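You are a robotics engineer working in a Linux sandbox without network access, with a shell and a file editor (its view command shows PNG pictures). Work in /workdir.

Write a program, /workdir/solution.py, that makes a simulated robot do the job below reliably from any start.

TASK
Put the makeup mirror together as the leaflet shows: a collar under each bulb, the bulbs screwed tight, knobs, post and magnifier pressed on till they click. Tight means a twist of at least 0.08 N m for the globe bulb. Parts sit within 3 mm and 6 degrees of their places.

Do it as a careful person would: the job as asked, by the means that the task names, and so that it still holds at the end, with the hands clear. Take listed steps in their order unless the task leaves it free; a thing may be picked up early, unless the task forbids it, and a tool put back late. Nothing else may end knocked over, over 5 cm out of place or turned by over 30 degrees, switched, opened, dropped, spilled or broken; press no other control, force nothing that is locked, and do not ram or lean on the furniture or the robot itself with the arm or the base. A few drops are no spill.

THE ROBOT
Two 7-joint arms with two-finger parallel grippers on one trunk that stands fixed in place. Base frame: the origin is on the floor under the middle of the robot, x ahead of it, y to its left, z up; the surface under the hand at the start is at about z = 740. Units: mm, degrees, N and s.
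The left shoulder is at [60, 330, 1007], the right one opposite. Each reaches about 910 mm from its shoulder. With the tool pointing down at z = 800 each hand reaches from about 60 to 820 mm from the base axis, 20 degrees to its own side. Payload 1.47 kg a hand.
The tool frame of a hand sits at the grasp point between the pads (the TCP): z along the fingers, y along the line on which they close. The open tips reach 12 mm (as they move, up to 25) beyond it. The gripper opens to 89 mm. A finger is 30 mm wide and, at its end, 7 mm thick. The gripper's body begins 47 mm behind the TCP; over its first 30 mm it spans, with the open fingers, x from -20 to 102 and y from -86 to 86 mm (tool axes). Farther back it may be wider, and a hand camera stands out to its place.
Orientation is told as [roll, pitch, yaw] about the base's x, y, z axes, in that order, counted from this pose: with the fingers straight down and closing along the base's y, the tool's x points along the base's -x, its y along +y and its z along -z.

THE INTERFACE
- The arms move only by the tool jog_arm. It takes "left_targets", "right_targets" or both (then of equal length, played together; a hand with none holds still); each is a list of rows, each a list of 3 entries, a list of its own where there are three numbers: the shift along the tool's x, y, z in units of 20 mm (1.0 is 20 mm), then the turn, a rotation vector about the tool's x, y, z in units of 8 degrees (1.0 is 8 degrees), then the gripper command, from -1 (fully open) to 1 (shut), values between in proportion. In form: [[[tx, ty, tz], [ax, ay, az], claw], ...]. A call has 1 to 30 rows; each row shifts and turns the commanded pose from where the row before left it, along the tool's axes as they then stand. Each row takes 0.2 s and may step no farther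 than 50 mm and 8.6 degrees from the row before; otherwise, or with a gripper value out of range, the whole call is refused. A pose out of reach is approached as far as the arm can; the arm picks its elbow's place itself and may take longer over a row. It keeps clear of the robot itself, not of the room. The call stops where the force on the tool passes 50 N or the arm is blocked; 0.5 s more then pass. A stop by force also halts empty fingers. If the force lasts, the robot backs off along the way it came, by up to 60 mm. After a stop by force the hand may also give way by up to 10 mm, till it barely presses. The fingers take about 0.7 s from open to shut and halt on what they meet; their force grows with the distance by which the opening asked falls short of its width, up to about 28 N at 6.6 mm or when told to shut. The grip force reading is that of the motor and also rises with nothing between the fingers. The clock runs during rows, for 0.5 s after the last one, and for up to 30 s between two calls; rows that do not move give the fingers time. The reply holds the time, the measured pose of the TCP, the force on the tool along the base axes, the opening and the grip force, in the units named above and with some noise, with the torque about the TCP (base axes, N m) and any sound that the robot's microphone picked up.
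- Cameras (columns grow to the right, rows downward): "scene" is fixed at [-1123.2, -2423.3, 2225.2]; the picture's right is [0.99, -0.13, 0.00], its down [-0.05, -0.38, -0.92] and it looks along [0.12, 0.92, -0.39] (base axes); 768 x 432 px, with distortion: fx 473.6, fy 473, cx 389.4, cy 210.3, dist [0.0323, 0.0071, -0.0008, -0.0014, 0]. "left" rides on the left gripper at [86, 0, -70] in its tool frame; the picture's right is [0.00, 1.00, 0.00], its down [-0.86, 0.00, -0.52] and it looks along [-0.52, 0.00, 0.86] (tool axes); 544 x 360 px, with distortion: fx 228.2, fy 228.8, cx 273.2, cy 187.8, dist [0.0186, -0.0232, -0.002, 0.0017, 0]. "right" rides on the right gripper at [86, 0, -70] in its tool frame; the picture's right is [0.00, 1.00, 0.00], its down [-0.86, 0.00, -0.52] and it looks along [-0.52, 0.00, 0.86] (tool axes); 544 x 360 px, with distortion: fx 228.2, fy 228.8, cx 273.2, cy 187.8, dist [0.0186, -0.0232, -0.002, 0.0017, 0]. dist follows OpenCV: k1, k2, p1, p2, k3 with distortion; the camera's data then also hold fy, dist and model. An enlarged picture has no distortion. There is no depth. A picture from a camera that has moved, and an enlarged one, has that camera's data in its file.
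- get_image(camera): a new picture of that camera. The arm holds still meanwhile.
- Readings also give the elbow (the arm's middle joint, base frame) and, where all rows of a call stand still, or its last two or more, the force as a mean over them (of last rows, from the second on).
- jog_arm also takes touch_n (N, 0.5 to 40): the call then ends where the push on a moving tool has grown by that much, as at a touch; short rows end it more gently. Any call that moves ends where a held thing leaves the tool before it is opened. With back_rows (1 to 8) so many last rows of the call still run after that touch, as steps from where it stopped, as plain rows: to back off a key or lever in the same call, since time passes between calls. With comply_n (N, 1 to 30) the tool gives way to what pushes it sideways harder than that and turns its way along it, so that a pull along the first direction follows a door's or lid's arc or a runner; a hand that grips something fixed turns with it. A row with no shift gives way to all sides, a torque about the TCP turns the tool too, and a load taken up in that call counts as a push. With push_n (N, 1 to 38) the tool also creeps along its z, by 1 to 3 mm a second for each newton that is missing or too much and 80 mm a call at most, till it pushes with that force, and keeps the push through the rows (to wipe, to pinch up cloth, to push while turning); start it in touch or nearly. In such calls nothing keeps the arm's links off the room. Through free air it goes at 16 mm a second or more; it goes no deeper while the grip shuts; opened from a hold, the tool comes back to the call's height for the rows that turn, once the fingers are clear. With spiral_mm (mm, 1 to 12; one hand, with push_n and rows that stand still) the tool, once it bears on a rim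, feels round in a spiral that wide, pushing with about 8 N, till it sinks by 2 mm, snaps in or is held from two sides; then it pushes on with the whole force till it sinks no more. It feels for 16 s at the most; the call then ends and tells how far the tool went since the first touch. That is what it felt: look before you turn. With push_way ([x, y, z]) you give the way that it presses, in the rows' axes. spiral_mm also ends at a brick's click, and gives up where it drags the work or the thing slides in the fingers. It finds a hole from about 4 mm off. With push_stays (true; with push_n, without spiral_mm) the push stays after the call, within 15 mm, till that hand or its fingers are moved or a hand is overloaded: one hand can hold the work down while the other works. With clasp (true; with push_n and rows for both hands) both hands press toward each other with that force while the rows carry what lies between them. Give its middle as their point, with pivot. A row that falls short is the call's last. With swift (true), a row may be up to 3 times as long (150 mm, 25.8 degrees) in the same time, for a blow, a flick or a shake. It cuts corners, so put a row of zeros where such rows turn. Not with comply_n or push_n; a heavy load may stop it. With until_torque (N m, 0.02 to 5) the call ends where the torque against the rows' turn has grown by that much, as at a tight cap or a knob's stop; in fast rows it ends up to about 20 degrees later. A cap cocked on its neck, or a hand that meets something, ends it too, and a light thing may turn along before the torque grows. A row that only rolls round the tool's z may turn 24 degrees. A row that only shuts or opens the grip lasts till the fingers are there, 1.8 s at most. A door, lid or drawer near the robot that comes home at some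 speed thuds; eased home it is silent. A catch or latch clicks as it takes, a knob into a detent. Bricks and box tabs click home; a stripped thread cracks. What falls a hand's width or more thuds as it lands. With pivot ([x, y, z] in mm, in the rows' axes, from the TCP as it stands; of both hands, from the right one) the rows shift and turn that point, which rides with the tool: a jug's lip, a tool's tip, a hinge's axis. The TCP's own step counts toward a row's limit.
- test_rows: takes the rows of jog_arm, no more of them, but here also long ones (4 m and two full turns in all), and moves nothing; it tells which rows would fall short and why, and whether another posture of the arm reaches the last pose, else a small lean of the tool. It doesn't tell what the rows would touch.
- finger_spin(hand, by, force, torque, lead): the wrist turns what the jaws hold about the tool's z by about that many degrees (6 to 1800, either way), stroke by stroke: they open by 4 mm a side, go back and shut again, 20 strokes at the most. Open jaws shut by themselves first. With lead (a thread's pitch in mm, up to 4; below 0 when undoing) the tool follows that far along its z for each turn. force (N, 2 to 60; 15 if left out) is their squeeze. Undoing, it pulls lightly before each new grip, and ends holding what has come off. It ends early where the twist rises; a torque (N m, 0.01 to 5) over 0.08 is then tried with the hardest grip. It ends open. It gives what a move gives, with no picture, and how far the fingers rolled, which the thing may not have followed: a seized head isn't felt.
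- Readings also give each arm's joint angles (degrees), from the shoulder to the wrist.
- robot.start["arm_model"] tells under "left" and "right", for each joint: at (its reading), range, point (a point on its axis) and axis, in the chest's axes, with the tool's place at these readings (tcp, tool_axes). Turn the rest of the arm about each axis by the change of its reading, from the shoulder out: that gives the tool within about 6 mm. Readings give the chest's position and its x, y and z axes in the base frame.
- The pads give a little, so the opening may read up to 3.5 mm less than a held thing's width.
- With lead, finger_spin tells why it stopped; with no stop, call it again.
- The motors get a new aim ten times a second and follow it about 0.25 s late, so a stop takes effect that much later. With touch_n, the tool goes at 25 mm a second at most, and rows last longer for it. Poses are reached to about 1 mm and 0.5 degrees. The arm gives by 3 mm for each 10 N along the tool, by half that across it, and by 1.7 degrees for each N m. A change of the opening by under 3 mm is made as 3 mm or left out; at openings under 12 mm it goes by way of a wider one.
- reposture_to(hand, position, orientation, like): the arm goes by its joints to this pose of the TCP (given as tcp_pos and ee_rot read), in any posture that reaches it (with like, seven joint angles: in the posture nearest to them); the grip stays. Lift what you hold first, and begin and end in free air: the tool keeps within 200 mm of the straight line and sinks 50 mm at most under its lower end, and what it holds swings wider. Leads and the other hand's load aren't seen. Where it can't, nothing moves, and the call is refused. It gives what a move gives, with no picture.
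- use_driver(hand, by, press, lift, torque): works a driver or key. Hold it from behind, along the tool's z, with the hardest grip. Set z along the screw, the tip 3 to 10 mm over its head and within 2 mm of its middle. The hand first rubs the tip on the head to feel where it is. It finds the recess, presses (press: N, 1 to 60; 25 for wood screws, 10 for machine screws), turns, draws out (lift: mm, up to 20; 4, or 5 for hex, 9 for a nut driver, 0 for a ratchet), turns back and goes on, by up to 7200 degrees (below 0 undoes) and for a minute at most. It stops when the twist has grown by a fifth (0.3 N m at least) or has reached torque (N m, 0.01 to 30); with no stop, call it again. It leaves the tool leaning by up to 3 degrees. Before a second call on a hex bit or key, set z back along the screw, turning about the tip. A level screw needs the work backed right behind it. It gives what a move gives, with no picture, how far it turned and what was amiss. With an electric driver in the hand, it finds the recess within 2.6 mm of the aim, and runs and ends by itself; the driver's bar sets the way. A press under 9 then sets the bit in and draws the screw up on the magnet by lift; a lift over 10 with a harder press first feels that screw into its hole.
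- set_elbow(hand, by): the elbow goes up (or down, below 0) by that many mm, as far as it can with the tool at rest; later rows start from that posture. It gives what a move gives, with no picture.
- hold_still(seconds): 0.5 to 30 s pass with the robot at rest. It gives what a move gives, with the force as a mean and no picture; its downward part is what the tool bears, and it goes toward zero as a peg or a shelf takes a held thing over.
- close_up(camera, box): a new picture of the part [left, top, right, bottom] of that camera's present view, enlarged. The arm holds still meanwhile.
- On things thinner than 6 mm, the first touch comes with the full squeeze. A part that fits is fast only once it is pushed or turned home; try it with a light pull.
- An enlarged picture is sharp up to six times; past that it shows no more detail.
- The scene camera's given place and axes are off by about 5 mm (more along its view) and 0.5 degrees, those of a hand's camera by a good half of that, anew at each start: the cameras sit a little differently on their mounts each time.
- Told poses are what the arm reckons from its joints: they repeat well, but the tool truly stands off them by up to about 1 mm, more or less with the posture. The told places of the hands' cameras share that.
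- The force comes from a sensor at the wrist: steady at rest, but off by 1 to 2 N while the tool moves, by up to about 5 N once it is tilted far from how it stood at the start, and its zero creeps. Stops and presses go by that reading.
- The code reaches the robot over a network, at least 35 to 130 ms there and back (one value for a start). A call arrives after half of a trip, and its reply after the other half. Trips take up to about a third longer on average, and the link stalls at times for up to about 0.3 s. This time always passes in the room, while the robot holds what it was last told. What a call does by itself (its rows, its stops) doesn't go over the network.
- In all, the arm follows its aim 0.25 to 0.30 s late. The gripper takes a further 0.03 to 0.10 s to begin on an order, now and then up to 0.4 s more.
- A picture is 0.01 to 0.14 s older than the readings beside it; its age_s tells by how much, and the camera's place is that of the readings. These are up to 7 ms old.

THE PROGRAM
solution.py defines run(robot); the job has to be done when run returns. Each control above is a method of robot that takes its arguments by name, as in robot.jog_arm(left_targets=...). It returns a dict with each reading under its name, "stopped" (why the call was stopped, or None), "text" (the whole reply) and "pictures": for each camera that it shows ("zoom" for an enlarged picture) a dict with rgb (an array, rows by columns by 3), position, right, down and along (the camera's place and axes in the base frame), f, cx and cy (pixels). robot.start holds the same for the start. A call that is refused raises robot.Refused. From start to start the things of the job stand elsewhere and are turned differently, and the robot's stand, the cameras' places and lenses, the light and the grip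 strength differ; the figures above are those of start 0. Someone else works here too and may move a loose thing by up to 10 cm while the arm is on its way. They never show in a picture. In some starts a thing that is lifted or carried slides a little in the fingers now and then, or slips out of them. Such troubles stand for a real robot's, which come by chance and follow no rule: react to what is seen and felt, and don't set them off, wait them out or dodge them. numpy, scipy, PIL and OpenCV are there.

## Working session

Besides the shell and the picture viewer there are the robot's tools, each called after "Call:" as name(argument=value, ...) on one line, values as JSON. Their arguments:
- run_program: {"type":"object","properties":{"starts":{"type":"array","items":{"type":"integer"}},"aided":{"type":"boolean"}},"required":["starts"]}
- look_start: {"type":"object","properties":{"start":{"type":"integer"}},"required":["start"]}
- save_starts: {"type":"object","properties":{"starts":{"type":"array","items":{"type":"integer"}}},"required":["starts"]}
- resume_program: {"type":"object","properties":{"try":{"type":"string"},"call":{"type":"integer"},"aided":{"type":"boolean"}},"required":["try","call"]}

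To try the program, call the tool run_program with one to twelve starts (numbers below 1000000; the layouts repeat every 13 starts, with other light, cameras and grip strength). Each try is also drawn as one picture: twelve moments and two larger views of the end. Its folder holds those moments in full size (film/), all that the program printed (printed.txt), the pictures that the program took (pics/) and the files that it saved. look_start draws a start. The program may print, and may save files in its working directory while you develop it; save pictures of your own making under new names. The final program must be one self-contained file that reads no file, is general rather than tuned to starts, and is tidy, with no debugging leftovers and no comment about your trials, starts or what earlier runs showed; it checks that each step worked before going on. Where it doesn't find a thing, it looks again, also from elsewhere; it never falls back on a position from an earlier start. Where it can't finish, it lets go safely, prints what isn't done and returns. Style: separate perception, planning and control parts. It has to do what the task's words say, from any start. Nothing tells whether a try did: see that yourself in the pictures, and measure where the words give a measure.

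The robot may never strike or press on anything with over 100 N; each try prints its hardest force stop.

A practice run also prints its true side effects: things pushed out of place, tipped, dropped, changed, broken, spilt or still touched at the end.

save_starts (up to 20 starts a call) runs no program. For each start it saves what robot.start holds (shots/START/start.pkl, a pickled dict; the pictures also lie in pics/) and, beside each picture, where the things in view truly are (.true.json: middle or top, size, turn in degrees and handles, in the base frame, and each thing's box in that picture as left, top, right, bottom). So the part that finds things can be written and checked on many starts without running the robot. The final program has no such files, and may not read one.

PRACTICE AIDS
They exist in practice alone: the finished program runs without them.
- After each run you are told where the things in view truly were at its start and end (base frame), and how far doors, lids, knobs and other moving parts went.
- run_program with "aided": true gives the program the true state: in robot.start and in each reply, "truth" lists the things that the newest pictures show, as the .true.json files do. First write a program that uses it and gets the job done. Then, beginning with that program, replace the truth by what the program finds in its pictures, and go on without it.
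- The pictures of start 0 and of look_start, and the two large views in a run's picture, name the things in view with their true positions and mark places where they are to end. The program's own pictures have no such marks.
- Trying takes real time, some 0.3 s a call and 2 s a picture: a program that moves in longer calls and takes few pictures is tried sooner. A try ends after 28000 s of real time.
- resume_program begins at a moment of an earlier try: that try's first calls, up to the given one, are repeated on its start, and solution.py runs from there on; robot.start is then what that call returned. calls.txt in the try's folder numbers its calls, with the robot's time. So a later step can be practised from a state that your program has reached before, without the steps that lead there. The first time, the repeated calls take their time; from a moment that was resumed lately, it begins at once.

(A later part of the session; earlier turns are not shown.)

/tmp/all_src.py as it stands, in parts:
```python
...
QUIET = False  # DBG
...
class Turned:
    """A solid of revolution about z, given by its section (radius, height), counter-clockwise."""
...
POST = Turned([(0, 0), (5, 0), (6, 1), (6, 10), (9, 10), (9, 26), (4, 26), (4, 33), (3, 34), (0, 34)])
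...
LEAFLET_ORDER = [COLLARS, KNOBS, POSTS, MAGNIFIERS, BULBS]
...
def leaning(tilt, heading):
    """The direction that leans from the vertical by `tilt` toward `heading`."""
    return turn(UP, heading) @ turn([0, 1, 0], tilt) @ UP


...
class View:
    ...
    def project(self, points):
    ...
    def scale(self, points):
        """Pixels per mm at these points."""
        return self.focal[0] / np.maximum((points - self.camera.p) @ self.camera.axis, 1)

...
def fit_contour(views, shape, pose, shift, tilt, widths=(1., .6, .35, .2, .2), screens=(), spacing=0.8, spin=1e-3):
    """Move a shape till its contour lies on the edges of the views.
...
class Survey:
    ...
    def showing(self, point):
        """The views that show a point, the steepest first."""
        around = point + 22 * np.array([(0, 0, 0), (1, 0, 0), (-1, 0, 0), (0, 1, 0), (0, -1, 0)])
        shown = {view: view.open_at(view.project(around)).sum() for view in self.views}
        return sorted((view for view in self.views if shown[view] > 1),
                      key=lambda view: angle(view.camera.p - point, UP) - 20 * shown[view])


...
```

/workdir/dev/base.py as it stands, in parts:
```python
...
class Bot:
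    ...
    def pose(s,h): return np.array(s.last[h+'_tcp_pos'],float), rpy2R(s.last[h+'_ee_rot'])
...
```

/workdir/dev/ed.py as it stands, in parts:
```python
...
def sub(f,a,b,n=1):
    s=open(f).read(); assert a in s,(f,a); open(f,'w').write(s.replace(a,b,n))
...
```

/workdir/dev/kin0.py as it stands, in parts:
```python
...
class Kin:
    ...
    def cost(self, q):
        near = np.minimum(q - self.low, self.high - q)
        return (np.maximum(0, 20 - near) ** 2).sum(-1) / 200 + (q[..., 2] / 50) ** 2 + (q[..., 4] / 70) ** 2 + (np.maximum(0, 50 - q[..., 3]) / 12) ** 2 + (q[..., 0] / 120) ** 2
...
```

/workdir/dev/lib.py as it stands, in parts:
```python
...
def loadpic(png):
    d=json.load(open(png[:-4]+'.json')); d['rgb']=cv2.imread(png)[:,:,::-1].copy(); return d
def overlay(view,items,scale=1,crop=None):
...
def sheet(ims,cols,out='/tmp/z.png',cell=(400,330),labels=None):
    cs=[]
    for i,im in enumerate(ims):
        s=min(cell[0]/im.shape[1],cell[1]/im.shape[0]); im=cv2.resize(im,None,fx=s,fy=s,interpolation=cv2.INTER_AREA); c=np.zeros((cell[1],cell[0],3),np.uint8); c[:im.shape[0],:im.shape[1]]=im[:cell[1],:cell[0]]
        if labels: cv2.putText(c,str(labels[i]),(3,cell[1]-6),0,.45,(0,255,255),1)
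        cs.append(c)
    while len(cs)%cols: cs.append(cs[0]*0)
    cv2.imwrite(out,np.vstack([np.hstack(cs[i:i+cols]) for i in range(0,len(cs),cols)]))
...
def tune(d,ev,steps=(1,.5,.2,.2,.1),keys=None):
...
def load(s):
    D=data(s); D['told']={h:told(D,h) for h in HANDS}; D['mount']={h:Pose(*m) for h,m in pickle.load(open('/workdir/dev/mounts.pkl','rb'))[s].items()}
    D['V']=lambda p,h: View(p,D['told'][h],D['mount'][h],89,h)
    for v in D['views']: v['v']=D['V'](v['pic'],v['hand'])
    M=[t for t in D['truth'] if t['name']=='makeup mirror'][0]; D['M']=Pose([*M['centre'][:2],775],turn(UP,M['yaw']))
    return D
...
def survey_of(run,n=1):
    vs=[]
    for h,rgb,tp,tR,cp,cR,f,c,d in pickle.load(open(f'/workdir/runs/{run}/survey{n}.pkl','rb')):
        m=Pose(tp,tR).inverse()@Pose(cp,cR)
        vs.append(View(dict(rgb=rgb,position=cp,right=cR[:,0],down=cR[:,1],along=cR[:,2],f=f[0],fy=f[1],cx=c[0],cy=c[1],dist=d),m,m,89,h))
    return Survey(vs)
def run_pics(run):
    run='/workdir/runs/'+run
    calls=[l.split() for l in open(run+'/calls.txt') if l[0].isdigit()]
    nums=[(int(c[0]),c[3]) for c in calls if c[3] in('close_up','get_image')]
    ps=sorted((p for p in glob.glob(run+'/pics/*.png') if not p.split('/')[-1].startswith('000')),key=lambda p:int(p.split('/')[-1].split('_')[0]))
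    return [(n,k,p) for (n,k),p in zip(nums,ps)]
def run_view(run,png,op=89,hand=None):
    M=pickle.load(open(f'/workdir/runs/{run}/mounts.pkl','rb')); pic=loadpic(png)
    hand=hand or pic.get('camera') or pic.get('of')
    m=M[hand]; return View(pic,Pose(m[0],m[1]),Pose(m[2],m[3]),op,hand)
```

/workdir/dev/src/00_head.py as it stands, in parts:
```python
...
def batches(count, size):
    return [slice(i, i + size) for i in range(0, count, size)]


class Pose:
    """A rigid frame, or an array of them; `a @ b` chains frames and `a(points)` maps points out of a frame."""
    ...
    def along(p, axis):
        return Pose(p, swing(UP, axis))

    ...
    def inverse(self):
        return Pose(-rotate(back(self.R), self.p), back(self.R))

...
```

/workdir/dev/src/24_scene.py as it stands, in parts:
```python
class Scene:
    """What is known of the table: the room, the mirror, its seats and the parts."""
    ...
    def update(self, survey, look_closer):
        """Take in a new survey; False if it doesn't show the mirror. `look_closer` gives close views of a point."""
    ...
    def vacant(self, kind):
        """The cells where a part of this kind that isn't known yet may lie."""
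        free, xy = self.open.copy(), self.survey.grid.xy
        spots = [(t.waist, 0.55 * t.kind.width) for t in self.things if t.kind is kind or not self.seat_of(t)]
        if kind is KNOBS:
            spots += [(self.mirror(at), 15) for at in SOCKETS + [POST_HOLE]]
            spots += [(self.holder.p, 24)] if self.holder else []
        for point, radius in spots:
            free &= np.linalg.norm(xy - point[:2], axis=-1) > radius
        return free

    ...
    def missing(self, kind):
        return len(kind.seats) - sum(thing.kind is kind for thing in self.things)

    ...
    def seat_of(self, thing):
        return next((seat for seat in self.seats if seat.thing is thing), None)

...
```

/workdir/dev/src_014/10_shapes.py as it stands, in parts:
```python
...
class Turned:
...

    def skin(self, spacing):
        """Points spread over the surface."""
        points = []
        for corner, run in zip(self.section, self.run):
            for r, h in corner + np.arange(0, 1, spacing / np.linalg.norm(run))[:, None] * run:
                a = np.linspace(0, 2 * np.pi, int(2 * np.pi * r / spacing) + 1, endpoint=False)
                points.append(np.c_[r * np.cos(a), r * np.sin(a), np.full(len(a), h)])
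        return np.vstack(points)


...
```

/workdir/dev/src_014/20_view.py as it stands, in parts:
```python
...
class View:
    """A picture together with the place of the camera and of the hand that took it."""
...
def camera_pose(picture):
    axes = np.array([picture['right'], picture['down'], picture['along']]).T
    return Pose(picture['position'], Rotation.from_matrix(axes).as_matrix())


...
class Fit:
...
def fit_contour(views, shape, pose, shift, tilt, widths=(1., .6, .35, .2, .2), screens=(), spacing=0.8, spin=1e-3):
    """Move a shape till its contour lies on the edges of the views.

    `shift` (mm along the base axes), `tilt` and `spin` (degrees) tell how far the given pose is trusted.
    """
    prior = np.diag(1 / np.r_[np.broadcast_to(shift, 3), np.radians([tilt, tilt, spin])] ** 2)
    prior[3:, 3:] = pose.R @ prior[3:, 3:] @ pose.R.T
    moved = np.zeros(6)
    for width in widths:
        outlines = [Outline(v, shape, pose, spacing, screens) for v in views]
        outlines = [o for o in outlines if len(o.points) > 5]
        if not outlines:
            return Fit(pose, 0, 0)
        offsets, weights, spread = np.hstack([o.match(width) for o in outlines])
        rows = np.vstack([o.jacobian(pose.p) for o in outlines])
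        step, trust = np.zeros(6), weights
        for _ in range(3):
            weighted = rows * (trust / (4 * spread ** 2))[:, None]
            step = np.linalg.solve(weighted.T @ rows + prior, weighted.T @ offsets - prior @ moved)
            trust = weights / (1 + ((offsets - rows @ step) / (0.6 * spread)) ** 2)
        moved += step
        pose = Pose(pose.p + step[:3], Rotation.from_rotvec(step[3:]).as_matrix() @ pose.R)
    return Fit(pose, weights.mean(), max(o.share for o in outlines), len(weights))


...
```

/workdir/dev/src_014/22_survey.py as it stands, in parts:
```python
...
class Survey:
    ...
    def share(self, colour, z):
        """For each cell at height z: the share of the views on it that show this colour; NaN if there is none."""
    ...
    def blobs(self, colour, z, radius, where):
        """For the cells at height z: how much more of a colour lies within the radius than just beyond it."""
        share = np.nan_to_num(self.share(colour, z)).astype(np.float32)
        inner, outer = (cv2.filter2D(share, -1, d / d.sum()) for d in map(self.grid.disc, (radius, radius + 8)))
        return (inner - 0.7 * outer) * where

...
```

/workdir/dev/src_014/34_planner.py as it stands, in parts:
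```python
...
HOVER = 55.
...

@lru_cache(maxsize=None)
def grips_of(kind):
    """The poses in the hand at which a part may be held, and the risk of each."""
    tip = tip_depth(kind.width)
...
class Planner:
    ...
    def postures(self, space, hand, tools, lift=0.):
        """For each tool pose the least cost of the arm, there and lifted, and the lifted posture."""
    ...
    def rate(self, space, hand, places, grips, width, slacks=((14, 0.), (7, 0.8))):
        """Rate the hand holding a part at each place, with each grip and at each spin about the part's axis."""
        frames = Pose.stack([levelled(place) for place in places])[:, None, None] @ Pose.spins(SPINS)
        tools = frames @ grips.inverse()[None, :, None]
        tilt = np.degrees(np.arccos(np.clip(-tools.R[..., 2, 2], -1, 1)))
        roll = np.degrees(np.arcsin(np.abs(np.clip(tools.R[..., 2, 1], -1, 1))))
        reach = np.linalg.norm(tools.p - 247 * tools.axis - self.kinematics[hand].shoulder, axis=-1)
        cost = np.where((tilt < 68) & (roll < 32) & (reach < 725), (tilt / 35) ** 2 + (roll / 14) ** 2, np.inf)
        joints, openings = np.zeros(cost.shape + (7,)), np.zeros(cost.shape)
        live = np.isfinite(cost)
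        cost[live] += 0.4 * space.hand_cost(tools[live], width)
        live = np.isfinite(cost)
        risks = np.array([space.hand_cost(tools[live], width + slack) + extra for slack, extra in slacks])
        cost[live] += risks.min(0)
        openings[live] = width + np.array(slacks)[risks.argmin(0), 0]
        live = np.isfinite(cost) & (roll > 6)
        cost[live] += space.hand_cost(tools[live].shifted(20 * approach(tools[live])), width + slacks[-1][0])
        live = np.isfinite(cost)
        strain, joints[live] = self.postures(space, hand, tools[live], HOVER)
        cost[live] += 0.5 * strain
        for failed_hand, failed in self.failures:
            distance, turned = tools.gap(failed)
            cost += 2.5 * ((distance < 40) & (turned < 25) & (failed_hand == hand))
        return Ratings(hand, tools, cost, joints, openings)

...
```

```bash
cd /workdir/dev/src; cat > /tmp/e.py <<'E'
exec(open('/workdir/dev/ed.py').read())
sub('10_shapes.py','''    def skin(self, spacing):
        """Points spread over the surface."""''','''    @lru_cache(maxsize=None)
    def skin(self, spacing):
        """Points spread over the surface."""''')
sub('34_planner.py','''        live = np.isfinite(cost)
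        strain, joints[live] = self.postures(space, hand, tools[live], HOVER)
        cost[live] += 0.5 * strain
''','''        live = np.argwhere(np.isfinite(cost))
        for batch in batches(len(live), 400):
            some = tuple(live[batch].T)
            strain, joints[some] = self.postures(space, hand, tools[some], HOVER)
            cost[some] += 0.5 * strain
''')
sub('20_view.py',"    return Fit(pose, weights.mean(), max(o.share for o in outlines), len(weights))","    return Fit(pose, np.average(weights, weights=spread ** -2), max(o.share for o in outlines), len(weights))")
sub('24_scene.py','''        spots = [(t.waist, 0.55 * t.kind.width) for t in self.things if t.kind is kind or not self.seat_of(t)]
''','''        bases = [seat.below.thing for seat in self.seats if seat.kind is kind and seat.below]
        spots = [(thing.waist, 0.55 * thing.kind.width + 4) for thing in self.things if thing not in bases]
''')
sub('22_survey.py',"share = np.nan_to_num(self.share(colour, z)).astype(np.float32)","share = np.nan_to_num(self.share(colour, z) * where).astype(np.float32)")
E
python3 /tmp/e.py; cat /tmp/cache.py; cat > /tmp/cache2.py <<'E'
exec(open('/workdir/dev/lib.py').read())
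os.chdir('/tmp')
def note(*a):
    if a[0]=='cand' and (a[1]=='post' or a[4]<.5): print('   ',' '.join('%.2f'%x if isinstance(x,float) else str(x) for x in a))
for run in sys.argv[1:]:
    s=int(run.split('start')[1]); t=time.time()
    sv=survey_of(run); C=Scene(); zs=[loadpic(p) for n,k,p in run_pics(run) if k=='close_up' and n<200]
    M=pickle.load(open(f'/workdir/runs/{run}/mounts.pkl','rb'))
    def closer(pt):
        h='right' if pt[1]<0 else 'left'; m=M[h]
        for z in zs:
            c=camera_pose(z); l=c.inverse()(pt); px=l[:2]/l[2]*z['f']+[z['cx'],z['cy']]
            if l[2]>200 and np.linalg.norm(px-[272,180])<70: print('    closer',pt); return [View(z,Pose(m[0],m[1]),Pose(m[2],m[3]),89,h)]
        print('    no closer view',pt); return []
    C.update(sv,closer)
    print(s,s%13,{k.name:C.missing(k) for k in LEAFLET_ORDER if C.missing(k)},round(time.time()-t))
    pickle.dump(dict(room=C.room,table=(C.table.low,C.table.high),poses={k:(getattr(C,k).p,getattr(C,k).R) for k in('mat','mirror','tray','holder') if getattr(C,k)},things=[(t.kind.name,t.pose.p,t.pose.R) for t in C.things]),open(f'/tmp/scene{s}.pkl','wb'))
E
cd /tmp; (python3 cache2.py 014_start{39,40,41,43,44,45} > c1.txt &  python3 prof.py cache2.py 014_start{46,47,48,49,50,51} > c2.txt; wait); cat c1.txt c2.txt | cut -c1-120
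```

```text
exec(open('/workdir/dev/lib.py').read())
out={}
for s in STARTS:
    D=load(s); out[s]={h:(D['mount'][h].p,D['mount'][h].R) for h in HANDS}
pickle.dump(out,open('/workdir/dev/mounts.pkl','wb'))
    cand post [ 562.5 -275. ] 4 0.59 [ 563.67 -275.25  751.91] 1.12
39 0 {} 27
    cand collar [ 682.5 -197.5] 6 0.47 [ 682.44 -197.51  749.  ] 0.01
    cand collar [ 590.  -227.5] 5 0.50 [ 590.22 -227.8   748.81] 0.01
    cand collar [ 750. -195.] 6 0.46 [ 750.53 -195.17  748.91] 0.01
    cand collar [ 592.5 -172.5] 9 0.47 [ 592.57 -171.72  749.01] 0.02
    cand collar [ 542.5 -205. ] 7 0.22 [ 542.71 -200.78  758.41] 27.19
    cand post [ 542.5 -205. ] 7 0.44 [ 543.2  -203.02  752.33] 2.56
    cand post [ 750. -210.] 6 0.27 [ 767.18 -194.73  757.97] 90.24
    cand post [ 597.5 -217.5] 8 0.27 [ 606.94 -228.96  757.99] 89.90
    cand post [ 677.5 -210. ] 6 0.29 [ 665.88 -201.72  757.98] 89.57
    cand post [ 690.  -187.5] 6 0.29 [ 668.81 -207.33  757.99] 90.17
    cand post [ 755. -185.] 6 0.27 [ 767.3  -194.72  757.96] 90.64
    cand post [ 587.5 -242.5] 5 0.31 [ 605.34 -219.86  754.7 ] 79.92
    cand post [ 587.5 -182.5] 9 0.25 [ 599.91 -186.19  757.99] 90.83
    cand post [ 592.5 -157.5] 9 0.25 [ 596.65 -187.36  758.  ] 88.86
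    cand knob [ 535. -345.] 5 0.50 [ 536.32 -346.02  748.97] 0.00
    cand knob [ 682.5 -197.5] 6 0.44 [ 681.85 -194.15  746.6 ] 8.11
    cand knob [ 747.5 -192.5] 6 0.40 [ 749.56 -193.36  748.91] 0.00
    cand knob [ 592.5 -172.5] 9 0.41 [ 591.06 -168.22  746.81] 7.93
    cand knob [ 590.  -227.5] 5 0.39 [ 589.84 -226.27  748.98] 0.00
    cand knob [197.5 415. ] 1 0.49 [180.61 423.08 752.  ] 90.07
    cand knob [547.5 247.5] 4 0.33 [545.59 235.03 778.99] 90.39
    cand knob [707.5 295. ] 4 0.19 [724.72 285.32 779.  ] 90.02
    cand knob [542.5 320. ] 5 0.25 [542.24 332.06 779.  ] 89.01
    no closer view [ 535. -345.  765.]
    closer [ 590.  -227.5  765. ]
    closer [ 682.5 -197.5  765. ]
    closer [ 592.5 -172.5  765. ]
    closer [ 750. -195.  765.]
    closer [ 542.5 -205.   765. ]
    cand post [ 542.5 -205. ] 3 0.67 [ 542.78 -204.28  749.01] 0.00
40 1 {} 45
    cand post [ 580. -215.] 7 0.58 [ 581.97 -214.68  752.1 ] 1.55
    cand magnifier [775. 390.] 4 0.26 [772.36 389.89 752.07] 21.02
41 2 {} 33
    cand collar [ 632.5 -220. ] 6 0.45 [ 633.11 -220.94  748.87] 0.01
    cand collar [ 600.  -337.5] 6 0.49 [ 599.09 -337.82  748.86] 0.00
    cand collar [ 752.5 -397.5] 4 0.47 [ 751.34 -398.07  748.9 ] 0.00
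    cand collar [ 670.  -402.5] 4 0.48 [ 671.99 -401.94  748.88] 0.00
    cand collar [ 692.5 -195. ] 6 0.45 [ 693.05 -194.19  748.93] 0.01
    cand collar [ 582.5 -247.5] 5 0.24 [ 580.95 -239.68  767.03] 90.71
    cand post [ 587.5 -245. ] 5 0.23 [ 590.02 -224.67  757.99] 89.51
    cand post [ 667.5 -412.5] 4 0.29 [ 685.48 -387.72  746.76] 87.83
    cand post [ 762.5 -402.5] 4 0.29 [ 761.04 -412.24  758.  ] 88.76
    cand post [ 750.  -382.5] 4 0.30 [ 760.05 -413.28  757.99] 89.10
    cand post [ 642.5 -227.5] 4 0.32 [ 649.59 -220.76  757.99] 89.08
    cand post [ 672.5 -387.5] 4 0.26 [ 677.57 -384.24  757.98] 90.04
    cand post [ 702.5 -200. ] 6 0.29 [ 709.55 -189.2   757.96] 91.20
    cand post [ 605.  -347.5] 6 0.27 [ 582.56 -334.87  758.02] 88.58
    cand post [ 602.5 -325. ] 4 0.29 [ 583.42 -331.45  758.01] 88.60
    cand bulb [502.5 200. ] 6 0.47 [490.63 161.1  760.01] 90.49
    cand bulb [ 632.5 -222.5] 5 0.25 [ 652.94 -250.82  754.97] 69.02
    cand bulb [247.5 -27.5] 1 0.42 [258.57 -51.7  760.  ] 90.17
    cand bulb [ 237.5 -130. ] 1 0.31 [ 204.39 -111.52  745.98] 70.41
    cand bulb [ 597.5 -337.5] 5 0.18 [ 588.6  -310.6   754.95] 71.18
    cand bulb [260.   32.5] 1 0.39 [262.6   57.67 745.46] 75.35
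    cand bulb [ 692.5 -200. ] 6 0.22 [ 730.57 -171.8   754.96] 71.17
    cand bulb [ 565. -230.] 5 0.24 [ 596.28 -234.86  754.95] 71.59
    cand bulb [ 670.  -407.5] 4 0.24 [ 709.99 -418.59  746.21] 71.68
    cand knob [ 722.5 -327.5] 4 0.42 [ 723.75 -323.11  749.17] 24.06
    cand knob [ 595. -335.] 5 0.32 [ 596.42 -334.26  755.02] 22.88
    cand knob [ 747.5 -395. ] 4 0.39 [ 752.86 -401.46  747.66] 11.85
    cand knob [ 672.5 -397.5] 4 0.38 [ 672.42 -403.66  749.  ] 0.00
    cand knob [ 690.  -192.5] 6 0.47 [ 693.27 -192.24  745.2 ] 5.83
    cand knob [800. 310.] 3 0.44 [783.38 291.62 750.85] 16.31
    cand knob [ 555. -215.] 5 0.27 [ 553.32 -206.65  751.39] 34.12
    cand knob [ 630.  -217.5] 8 0.35 [ 629.32 -218.32  748.96] 0.00
    cand knob [260.  55.] 1 0.42 [251.27  43.97 744.28] 30.48
    closer [ 600.  -337.5  765. ]
    closer [ 670.  -402.5  765. ]
    closer [502.5 200.  765. ]
    closer [ 690.  -192.5  765. ]
    cand knob [ 690.  -192.5] 3 0.42 [ 685.98 -190.21  749.91] 28.11
    closer [ 752.5 -397.5  765. ]
    closer [ 632.5 -220.   765. ]
43 4 {'collar': 1, 'post': 1} 41
    cand post [ 532.5 -252.5] 5 0.55 [ 532.73 -251.95  752.96] 1.80
    cand magnifier [745.  382.5] 5 0.30 [753.69 379.35 746.71] 21.98
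44 5 {} 33
    cand post [ 592.5 -242.5] 4 0.56 [ 592.27 -240.42  752.1 ] 2.23
    cand magnifier [862.5 302.5] 2 0.32 [857.65 302.79 753.77] 29.91
    cand magnifier [817.5 327.5] 3 0.32 [825.83 322.98 753.6 ] 24.68
45 6 {} 27
    cand post [ 550.  -182.5] 8 0.55 [ 551.54 -182.4   752.84] 2.07
    cand magnifier [840.  362.5] 3 0.30 [833.13 365.14 754.66] 26.39
    cand magnifier [ 530. -220.] 5 0.38 [ 523.58 -220.58  751.3 ] 12.57
    cand magnifier [687.5 407.5] 5 0.26 [689.35 407.83 752.  ] 17.96
    cand magnifier [600.  272.5] 4 0.27 [605.05 267.66 772.47] 21.85
    cand magnifier [620. 415.] 6 0.18 [627.69 411.39 756.52] 25.24
    cand magnifier [745.  432.5] 5 0.32 [743.67 422.66 747.63] 23.37
    cand magnifier [485. 435.] 5 0.26 [482.77 434.61 741.54] 25.29
    cand magnifier [645. 390.] 5 0.19 [653.57 376.74 755.36] 27.96
    cand magnifier [ 825.  -237.5] 2 0.19 [ 818.76 -241.04  744.27] 23.85
    closer [ 530. -220.  765.]
46 7 {} 41
    cand post [ 545. -295.] 4 0.52 [ 545.06 -294.75  752.96] 0.20
    cand magnifier [712.5 287.5] 4 0.25 [711.61 280.12 757.82] 23.15
47 8 {} 31
    cand post [ 532.5 -275. ] 4 0.44 [ 533.42 -253.48  757.99] 90.52
    cand post [ 637.5 -542.5] 1 0.32 [ 654.   -549.08  740.  ] 0.00
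    cand post [ 735. -405.] 4 0.20 [ 751.95 -433.18  758.01] 89.65
    cand post [ 590.  -297.5] 4 0.26 [ 623.16 -312.79  758.01] 89.63
    cand post [ 620.  -362.5] 6 0.21 [ 623.13 -395.03  757.99] 89.94
    cand post [ 725.  -312.5] 4 0.30 [ 754.7  -317.59  757.98] 89.59
    cand post [ 665. -305.] 4 0.24 [ 686.99 -329.15  757.99] 90.41
    closer [ 532.5 -275.   765. ]
    cand post [ 532.5 -275. ] 3 0.69 [ 533.12 -253.92  757.98] 90.06
48 9 {} 38
    cand collar [ 627.5 -327.5] 6 0.29 [ 624.45 -326.06  746.79] 24.19
    cand collar [ 607.5 -100. ] 9 0.21 [ 604.66 -107.67  758.27] 28.90
    cand post [ 607.5 -102.5] 9 0.47 [ 606.97 -103.55  752.77] 1.75
    cand post [ 625. -315.] 5 0.27 [ 609.95 -321.83  749.01] 89.38
    cand post [ 782.5 -100. ] 6 0.22 [791.41 -65.84 758.01] 89.78
    cand post [ 757.5 -217.5] 5 0.12 [ 753.16 -226.42  757.96] 90.21
    cand post [ 720. -120.] 6 0.19 [721.32 -87.   757.98] 90.60
    cand post [ 790. -150.] 6 0.19 [ 803.59 -161.93  748.98] 0.00
    cand post [ 675. -120.] 6 0.16 [ 677.72 -122.86  757.95] 90.59
    cand post [777.5 -52.5] 4 0.23 [793.37 -84.32 757.95] 89.68
    cand post [ 785.  -197.5] 6 0.22 [ 818.02 -181.69  757.96] 90.39
    cand magnifier [ 437.5 -100. ] 6 0.41 [435.83 -95.2  745.17] 17.45
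    cand magnifier [772.5 400. ] 4 0.25 [772.07 399.66 752.96] 18.85
    cand magnifier [557.5 560. ] 3 0.32 [555.46 565.65 744.06] 21.17
    cand magnifier [617.5 602.5] 2 0.28 [620.2  613.98 740.  ] 0.00
    cand magnifier [627.5 487.5] 4 0.30 [630.41 491.1  752.14] 25.89
    cand magnifier [492.5 455. ] 5 0.28 [493.65 459.14 752.9 ] 28.00
    cand magnifier [457.5 297.5] 3 0.28 [460.72 283.8  749.83] 21.91
    cand magnifier [600.  562.5] 3 0.26 [594.01 561.56 744.21] 26.69
    cand magnifier [ 617.5 -320. ] 5 0.20 [ 614.96 -338.6   747.9 ] 28.28
    closer [ 607.5 -102.5  765. ]
    cand post [ 607.5 -102.5] 3 0.60 [ 608.1  -102.79  754.81] 2.72
    closer [ 437.5 -100.   765. ]
    closer [ 627.5 -327.5  765. ]
49 10 {} 48
    cand post [ 555. -175.] 8 0.19 [ 529.23 -194.1   757.99] 90.49
    cand post [ 557.5 -435. ] 6 0.18 [ 556.73 -461.64  748.97] 91.76
    cand post [ 742.5 -180. ] 6 0.17 [ 754.38 -212.88  757.98] 91.23
    cand post [ 735. -230.] 4 0.28 [ 765.42 -212.66  757.98] 91.09
    cand post [ 680. -180.] 6 0.16 [ 667.78 -202.17  757.99] 90.59
    cand post [ 757.5 -295. ] 4 0.25 [ 786.71 -313.68  757.99] 90.05
    cand post [ 600. -230.] 6 0.22 [ 618.91 -197.68  757.97] 91.59
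    cand post [ 610. -180.] 9 0.18 [ 616.98 -213.79  758.  ] 89.20
    cand post [ 665. -230.] 4 0.23 [ 678.51 -207.81  758.  ] 89.71
    cand bulb [740.  312.5] 4 0.23 [753.07 352.76 773.76] 61.27
    cand bulb [930. 205.] 2 0.22 [896.79 210.75 760.01] 88.92
    cand bulb [ 542.5 -210. ] 7 0.25 [ 518.63 -230.13  754.96] 71.44
    cand bulb [ 835.  -612.5] 1 0.34 [ 802.79 -622.31  760.  ] 90.03
    cand bulb [ 667.5 -237.5] 4 0.22 [ 698.17 -276.53  754.98] 69.51
    cand bulb [ 215.  -317.5] 1 0.30 [ 226.91 -343.91  760.  ] 90.06
    cand bulb [ 237.5 -325. ] 1 0.39 [ 209.63 -296.4   745.98] 69.88
    cand bulb [240.  292.5] 1 0.27 [219.66 325.66 760.  ] 89.95
    cand bulb [595.  157.5] 9 0.11 [636.26 189.25 780.4 ] 70.07
    closer [ 237.5 -325.   765. ]
    cand bulb [ 237.5 -325. ] 2 0.16 [ 225.75 -327.2   726.51] 0.23
    closer [ 835.  -612.5  765. ]
    cand bulb [ 835.  -612.5] 2 0.24 [ 846.81 -618.41  738.99] 3.32
    closer [ 215.  -317.5  765. ]
    cand bulb [ 215.  -317.5] 2 0.17 [ 198.14 -350.61  759.99] 90.42
    no closer view [ 735. -230.  765.]
    cand post [ 735. -230.] 2 0.28 [ 764.25 -217.36  757.99] 89.76
    closer [240.  292.5 765. ]
    cand bulb [240.  292.5] 2 0.19 [202.1  284.31 760.  ] 90.18
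    closer [ 757.5 -295.   765. ]
    cand post [ 757.5 -295. ] 3 0.23 [ 766.29 -324.82  758.  ] 90.30
    no closer view [ 542.5 -210.   765. ]
    cand bulb [ 542.5 -210. ] 2 0.30 [ 555.68 -165.92  770.07] 97.58
    no closer view [740.  312.5 765. ]
    cand bulb [740.  312.5] 2 0.39 [767.85 344.57 773.88] 62.91
    no closer view [ 665. -230.  765.]
    cand post [ 665. -230.] 2 0.26 [ 677.93 -207.58  757.99] 89.97
    no closer view [ 600. -230.  765.]
    cand post [ 600. -230.] 2 0.26 [ 619.18 -198.46  758.  ] 90.10
50 11 {'post': 1, 'bulb': 1} 54
    cand post [ 525.  -392.5] 5 0.57 [ 526.2  -394.75  753.06] 1.87
    cand bulb [777.5  22.5] 4 0.49 [801.33  -5.34 775.58] 66.77
    cand bulb [ 677.5 -642.5] 2 0.21 [ 651.8  -656.94  745.19] 79.98
    cand bulb [262.5 -30. ] 1 0.37 [271.2  -57.16 760.  ] 89.98
    cand bulb [ 245.  -127.5] 2 0.31 [ 237.8  -169.04  745.97] 70.35
    cand bulb [ 725.  -562.5] 2 0.24 [ 719.43 -606.78  754.98] 69.69
    cand bulb [ 540. -400.] 5 0.18 [ 501.47 -371.66  754.98] 70.30
    cand bulb [ 562.5 -502.5] 3 0.18 [ 579.62 -466.11  769.  ] 89.92
    cand bulb [270.   37.5] 1 0.37 [283.38  63.39 760.12] 84.37
    cand bulb [ 750.  -492.5] 2 0.23 [ 779.24 -455.11  754.98] 69.32
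    closer [777.5  22.5 765. ]
    cand bulb [777.5  22.5] 3 0.43 [800.73  -3.53 774.1 ] 62.01
51 12 {} 30
   ncalls  tottime  percall  cumtime  percall filename:lineno(function)
    409/1    0.007    0.000  243.288  243.288 {built-in method builtins.exec}
        6    0.002    0.000  240.258   40.043 /tmp/all_src.py:793(update)
        6    0.004    0.001  197.431   32.905 /tmp/all_src.py:846(find_things)
      168    0.009    0.000  130.724    0.778 /tmp/all_src.py:869(consider)
      222    0.034    0.000  128.879    0.581 /tmp/all_src.py:588(locate)
      174    0.028    0.000  127.021    0.730 /tmp/all_src.py:879(recognise)
    42179    1.787    0.000  106.297    0.003 /tmp/all_src.py:476(__init__)
     1488    1.468    0.001  103.243    0.069 /tmp/all_src.py:527(fit_contour)
    39011   13.842    0.000   60.402    0.002 /tmp/all_src.py:152(contour)
       30    0.017    0.001   58.610    1.954 /tmp/all_src.py:757(candidates)
       36    6.883    0.191   53.580    1.488 /tmp/all_src.py:729(roundness)
  1765284   42.436    0.000   42.436    0.000 {method 'reduce' of 'numpy.ufunc' objects}
    80562   20.031    0.000   40.989    0.001 /tmp/all_src.py:144(hides)
   140864   34.391    0.000   36.235    0.000 /tmp/all_src.py:396(project)
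     7643    4.859    0.001   24.717    0.003 /tmp/all_src.py:568(best)
       18    0.003    0.000   24.500    1.361 /tmp/all_src.py:723(find)
    34770    5.662    0.000   21.301    0.001 /tmp/all_src.py:447(edge_strength)
    42251    0.421    0.000   21.003    0.000 /tmp/all_src.py:427(behind_fingers)
    80562   14.092    0.000   17.679    0.000 /tmp/all_src.py:139(contains)
   273038    6.200    0.000   17.481    0.000 /tmp/all_src.py:231(hides)
   196392    0.123    0.000   16.087    0.000 {method 'sum' of 'numpy.ndarray' objects}
       60    0.255    0.004   16.000    0.267 /tmp/all_src.py:712(share)
        6    0.003    0.001   15.952    2.659 /tmp/all_src.py:834(find_stands)
        6    0.068    0.011   15.722    2.620 /tmp/all_src.py:818(map_room)
       18    0.225    0.012   14.017    0.779 /tmp/all_src.py:661(match)
      222    4.729    0.021   13.389    0.060 /tmp/all_src.py:556(__init__)


maxrss MB 600.09375
```

```bash
cd /workdir; cat > /tmp/p.py <<'E'
exec(open('/workdir/dev/lib.py').read())
os.chdir('/tmp'); QUIET=True
cases=[]
for s,c,h in (43,[583.3,-246.3,758],42),(48,[532.1,-270.9,758],-93):
    run=f'014_start{s}'; c=np.array(c,float)
    for n,k,p in run_pics(run):
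        if k=='close_up':
            v=run_view(run,p,hand='right')
            if np.linalg.norm(v.project(c)-[v.width/2,v.height/2])<90 and v.scale(c)>2: cases.append((v,Pose.along(c-17*leaning(90,h),leaning(90,h))))
def ev(d,fs):
    sh=Turned([(0,0),(d['a']-d['c'],0),(d['a'],d['c']),(d['a'],d['h1']),(d['b'],d['h1']),(d['b'],d['h2']),(d['p'],d['h2']),(d['p'],d['h3']-d['e']),(d['p']-d['e'],d['h3']),(0,d['h3'])])
    f=[fit_contour([v],sh,g,(2,2,.15),6,(1,.6,.4,.3),(),1.2) for v,g in cases]
    return np.mean([x.score for x in f]),f
d=dict(a=6,c=1,h1=10,b=9,h2=26,p=4,h3=34,e=1)
print([round(x.score,2) for x in ev(d,0)[1]])
d,s,fs=tune(d,ev,(.3,.15)); print(d,[round(float(x.score),2) for x in fs])
ims=[overlay(v,[(POST,f.pose)],scale=3,crop=40) for (v,g),f in zip(cases,fs)][:3]
for s,c in (50,[740,312,769]),(51,[777,22,769]),(43,[502,200,769]):
    sv=survey_of(f'014_start{s}'); c=np.array(c,float); v=sv.showing(c)[0]
    u,w=v.project(c).astype(int); im=cv2.copyMakeBorder(v.rgb[:,:,::-1],60,60,70,70,0)[w:w+120,u:u+140]; ims.append(cv2.resize(im,None,fx=3,fy=3,interpolation=cv2.INTER_CUBIC)[::-1,::-1].copy())
sheet(ims,3,cell=(380,330))
for s in 11,12,4:
    d=json.load(open(f'/workdir/shots/{s}/pics/000_scene.true.json')); d=d if isinstance(d,list) else d['things']
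    print(s,[(t['centre'],t['tilt']) for t in d if 'bulb' in t['name'] and t['tilt'] not in (0,90,70)])
E
python3 /tmp/p.py
```

```text
[np.float64(0.51), np.float64(0.5), np.float64(0.76), np.float64(0.76), np.float64(0.76), np.float64(0.75)]
{'a': 5.85, 'c': 0.1, 'h1': 9.85, 'b': 8.85, 'h2': 26, 'p': 3.85, 'h3': 33.85, 'e': 1} [0.61, 0.6, 0.84, 0.83, 0.84, 0.83]
11 [([646.0, 414.0, 760.0], 89)]
12 []
4 []
```

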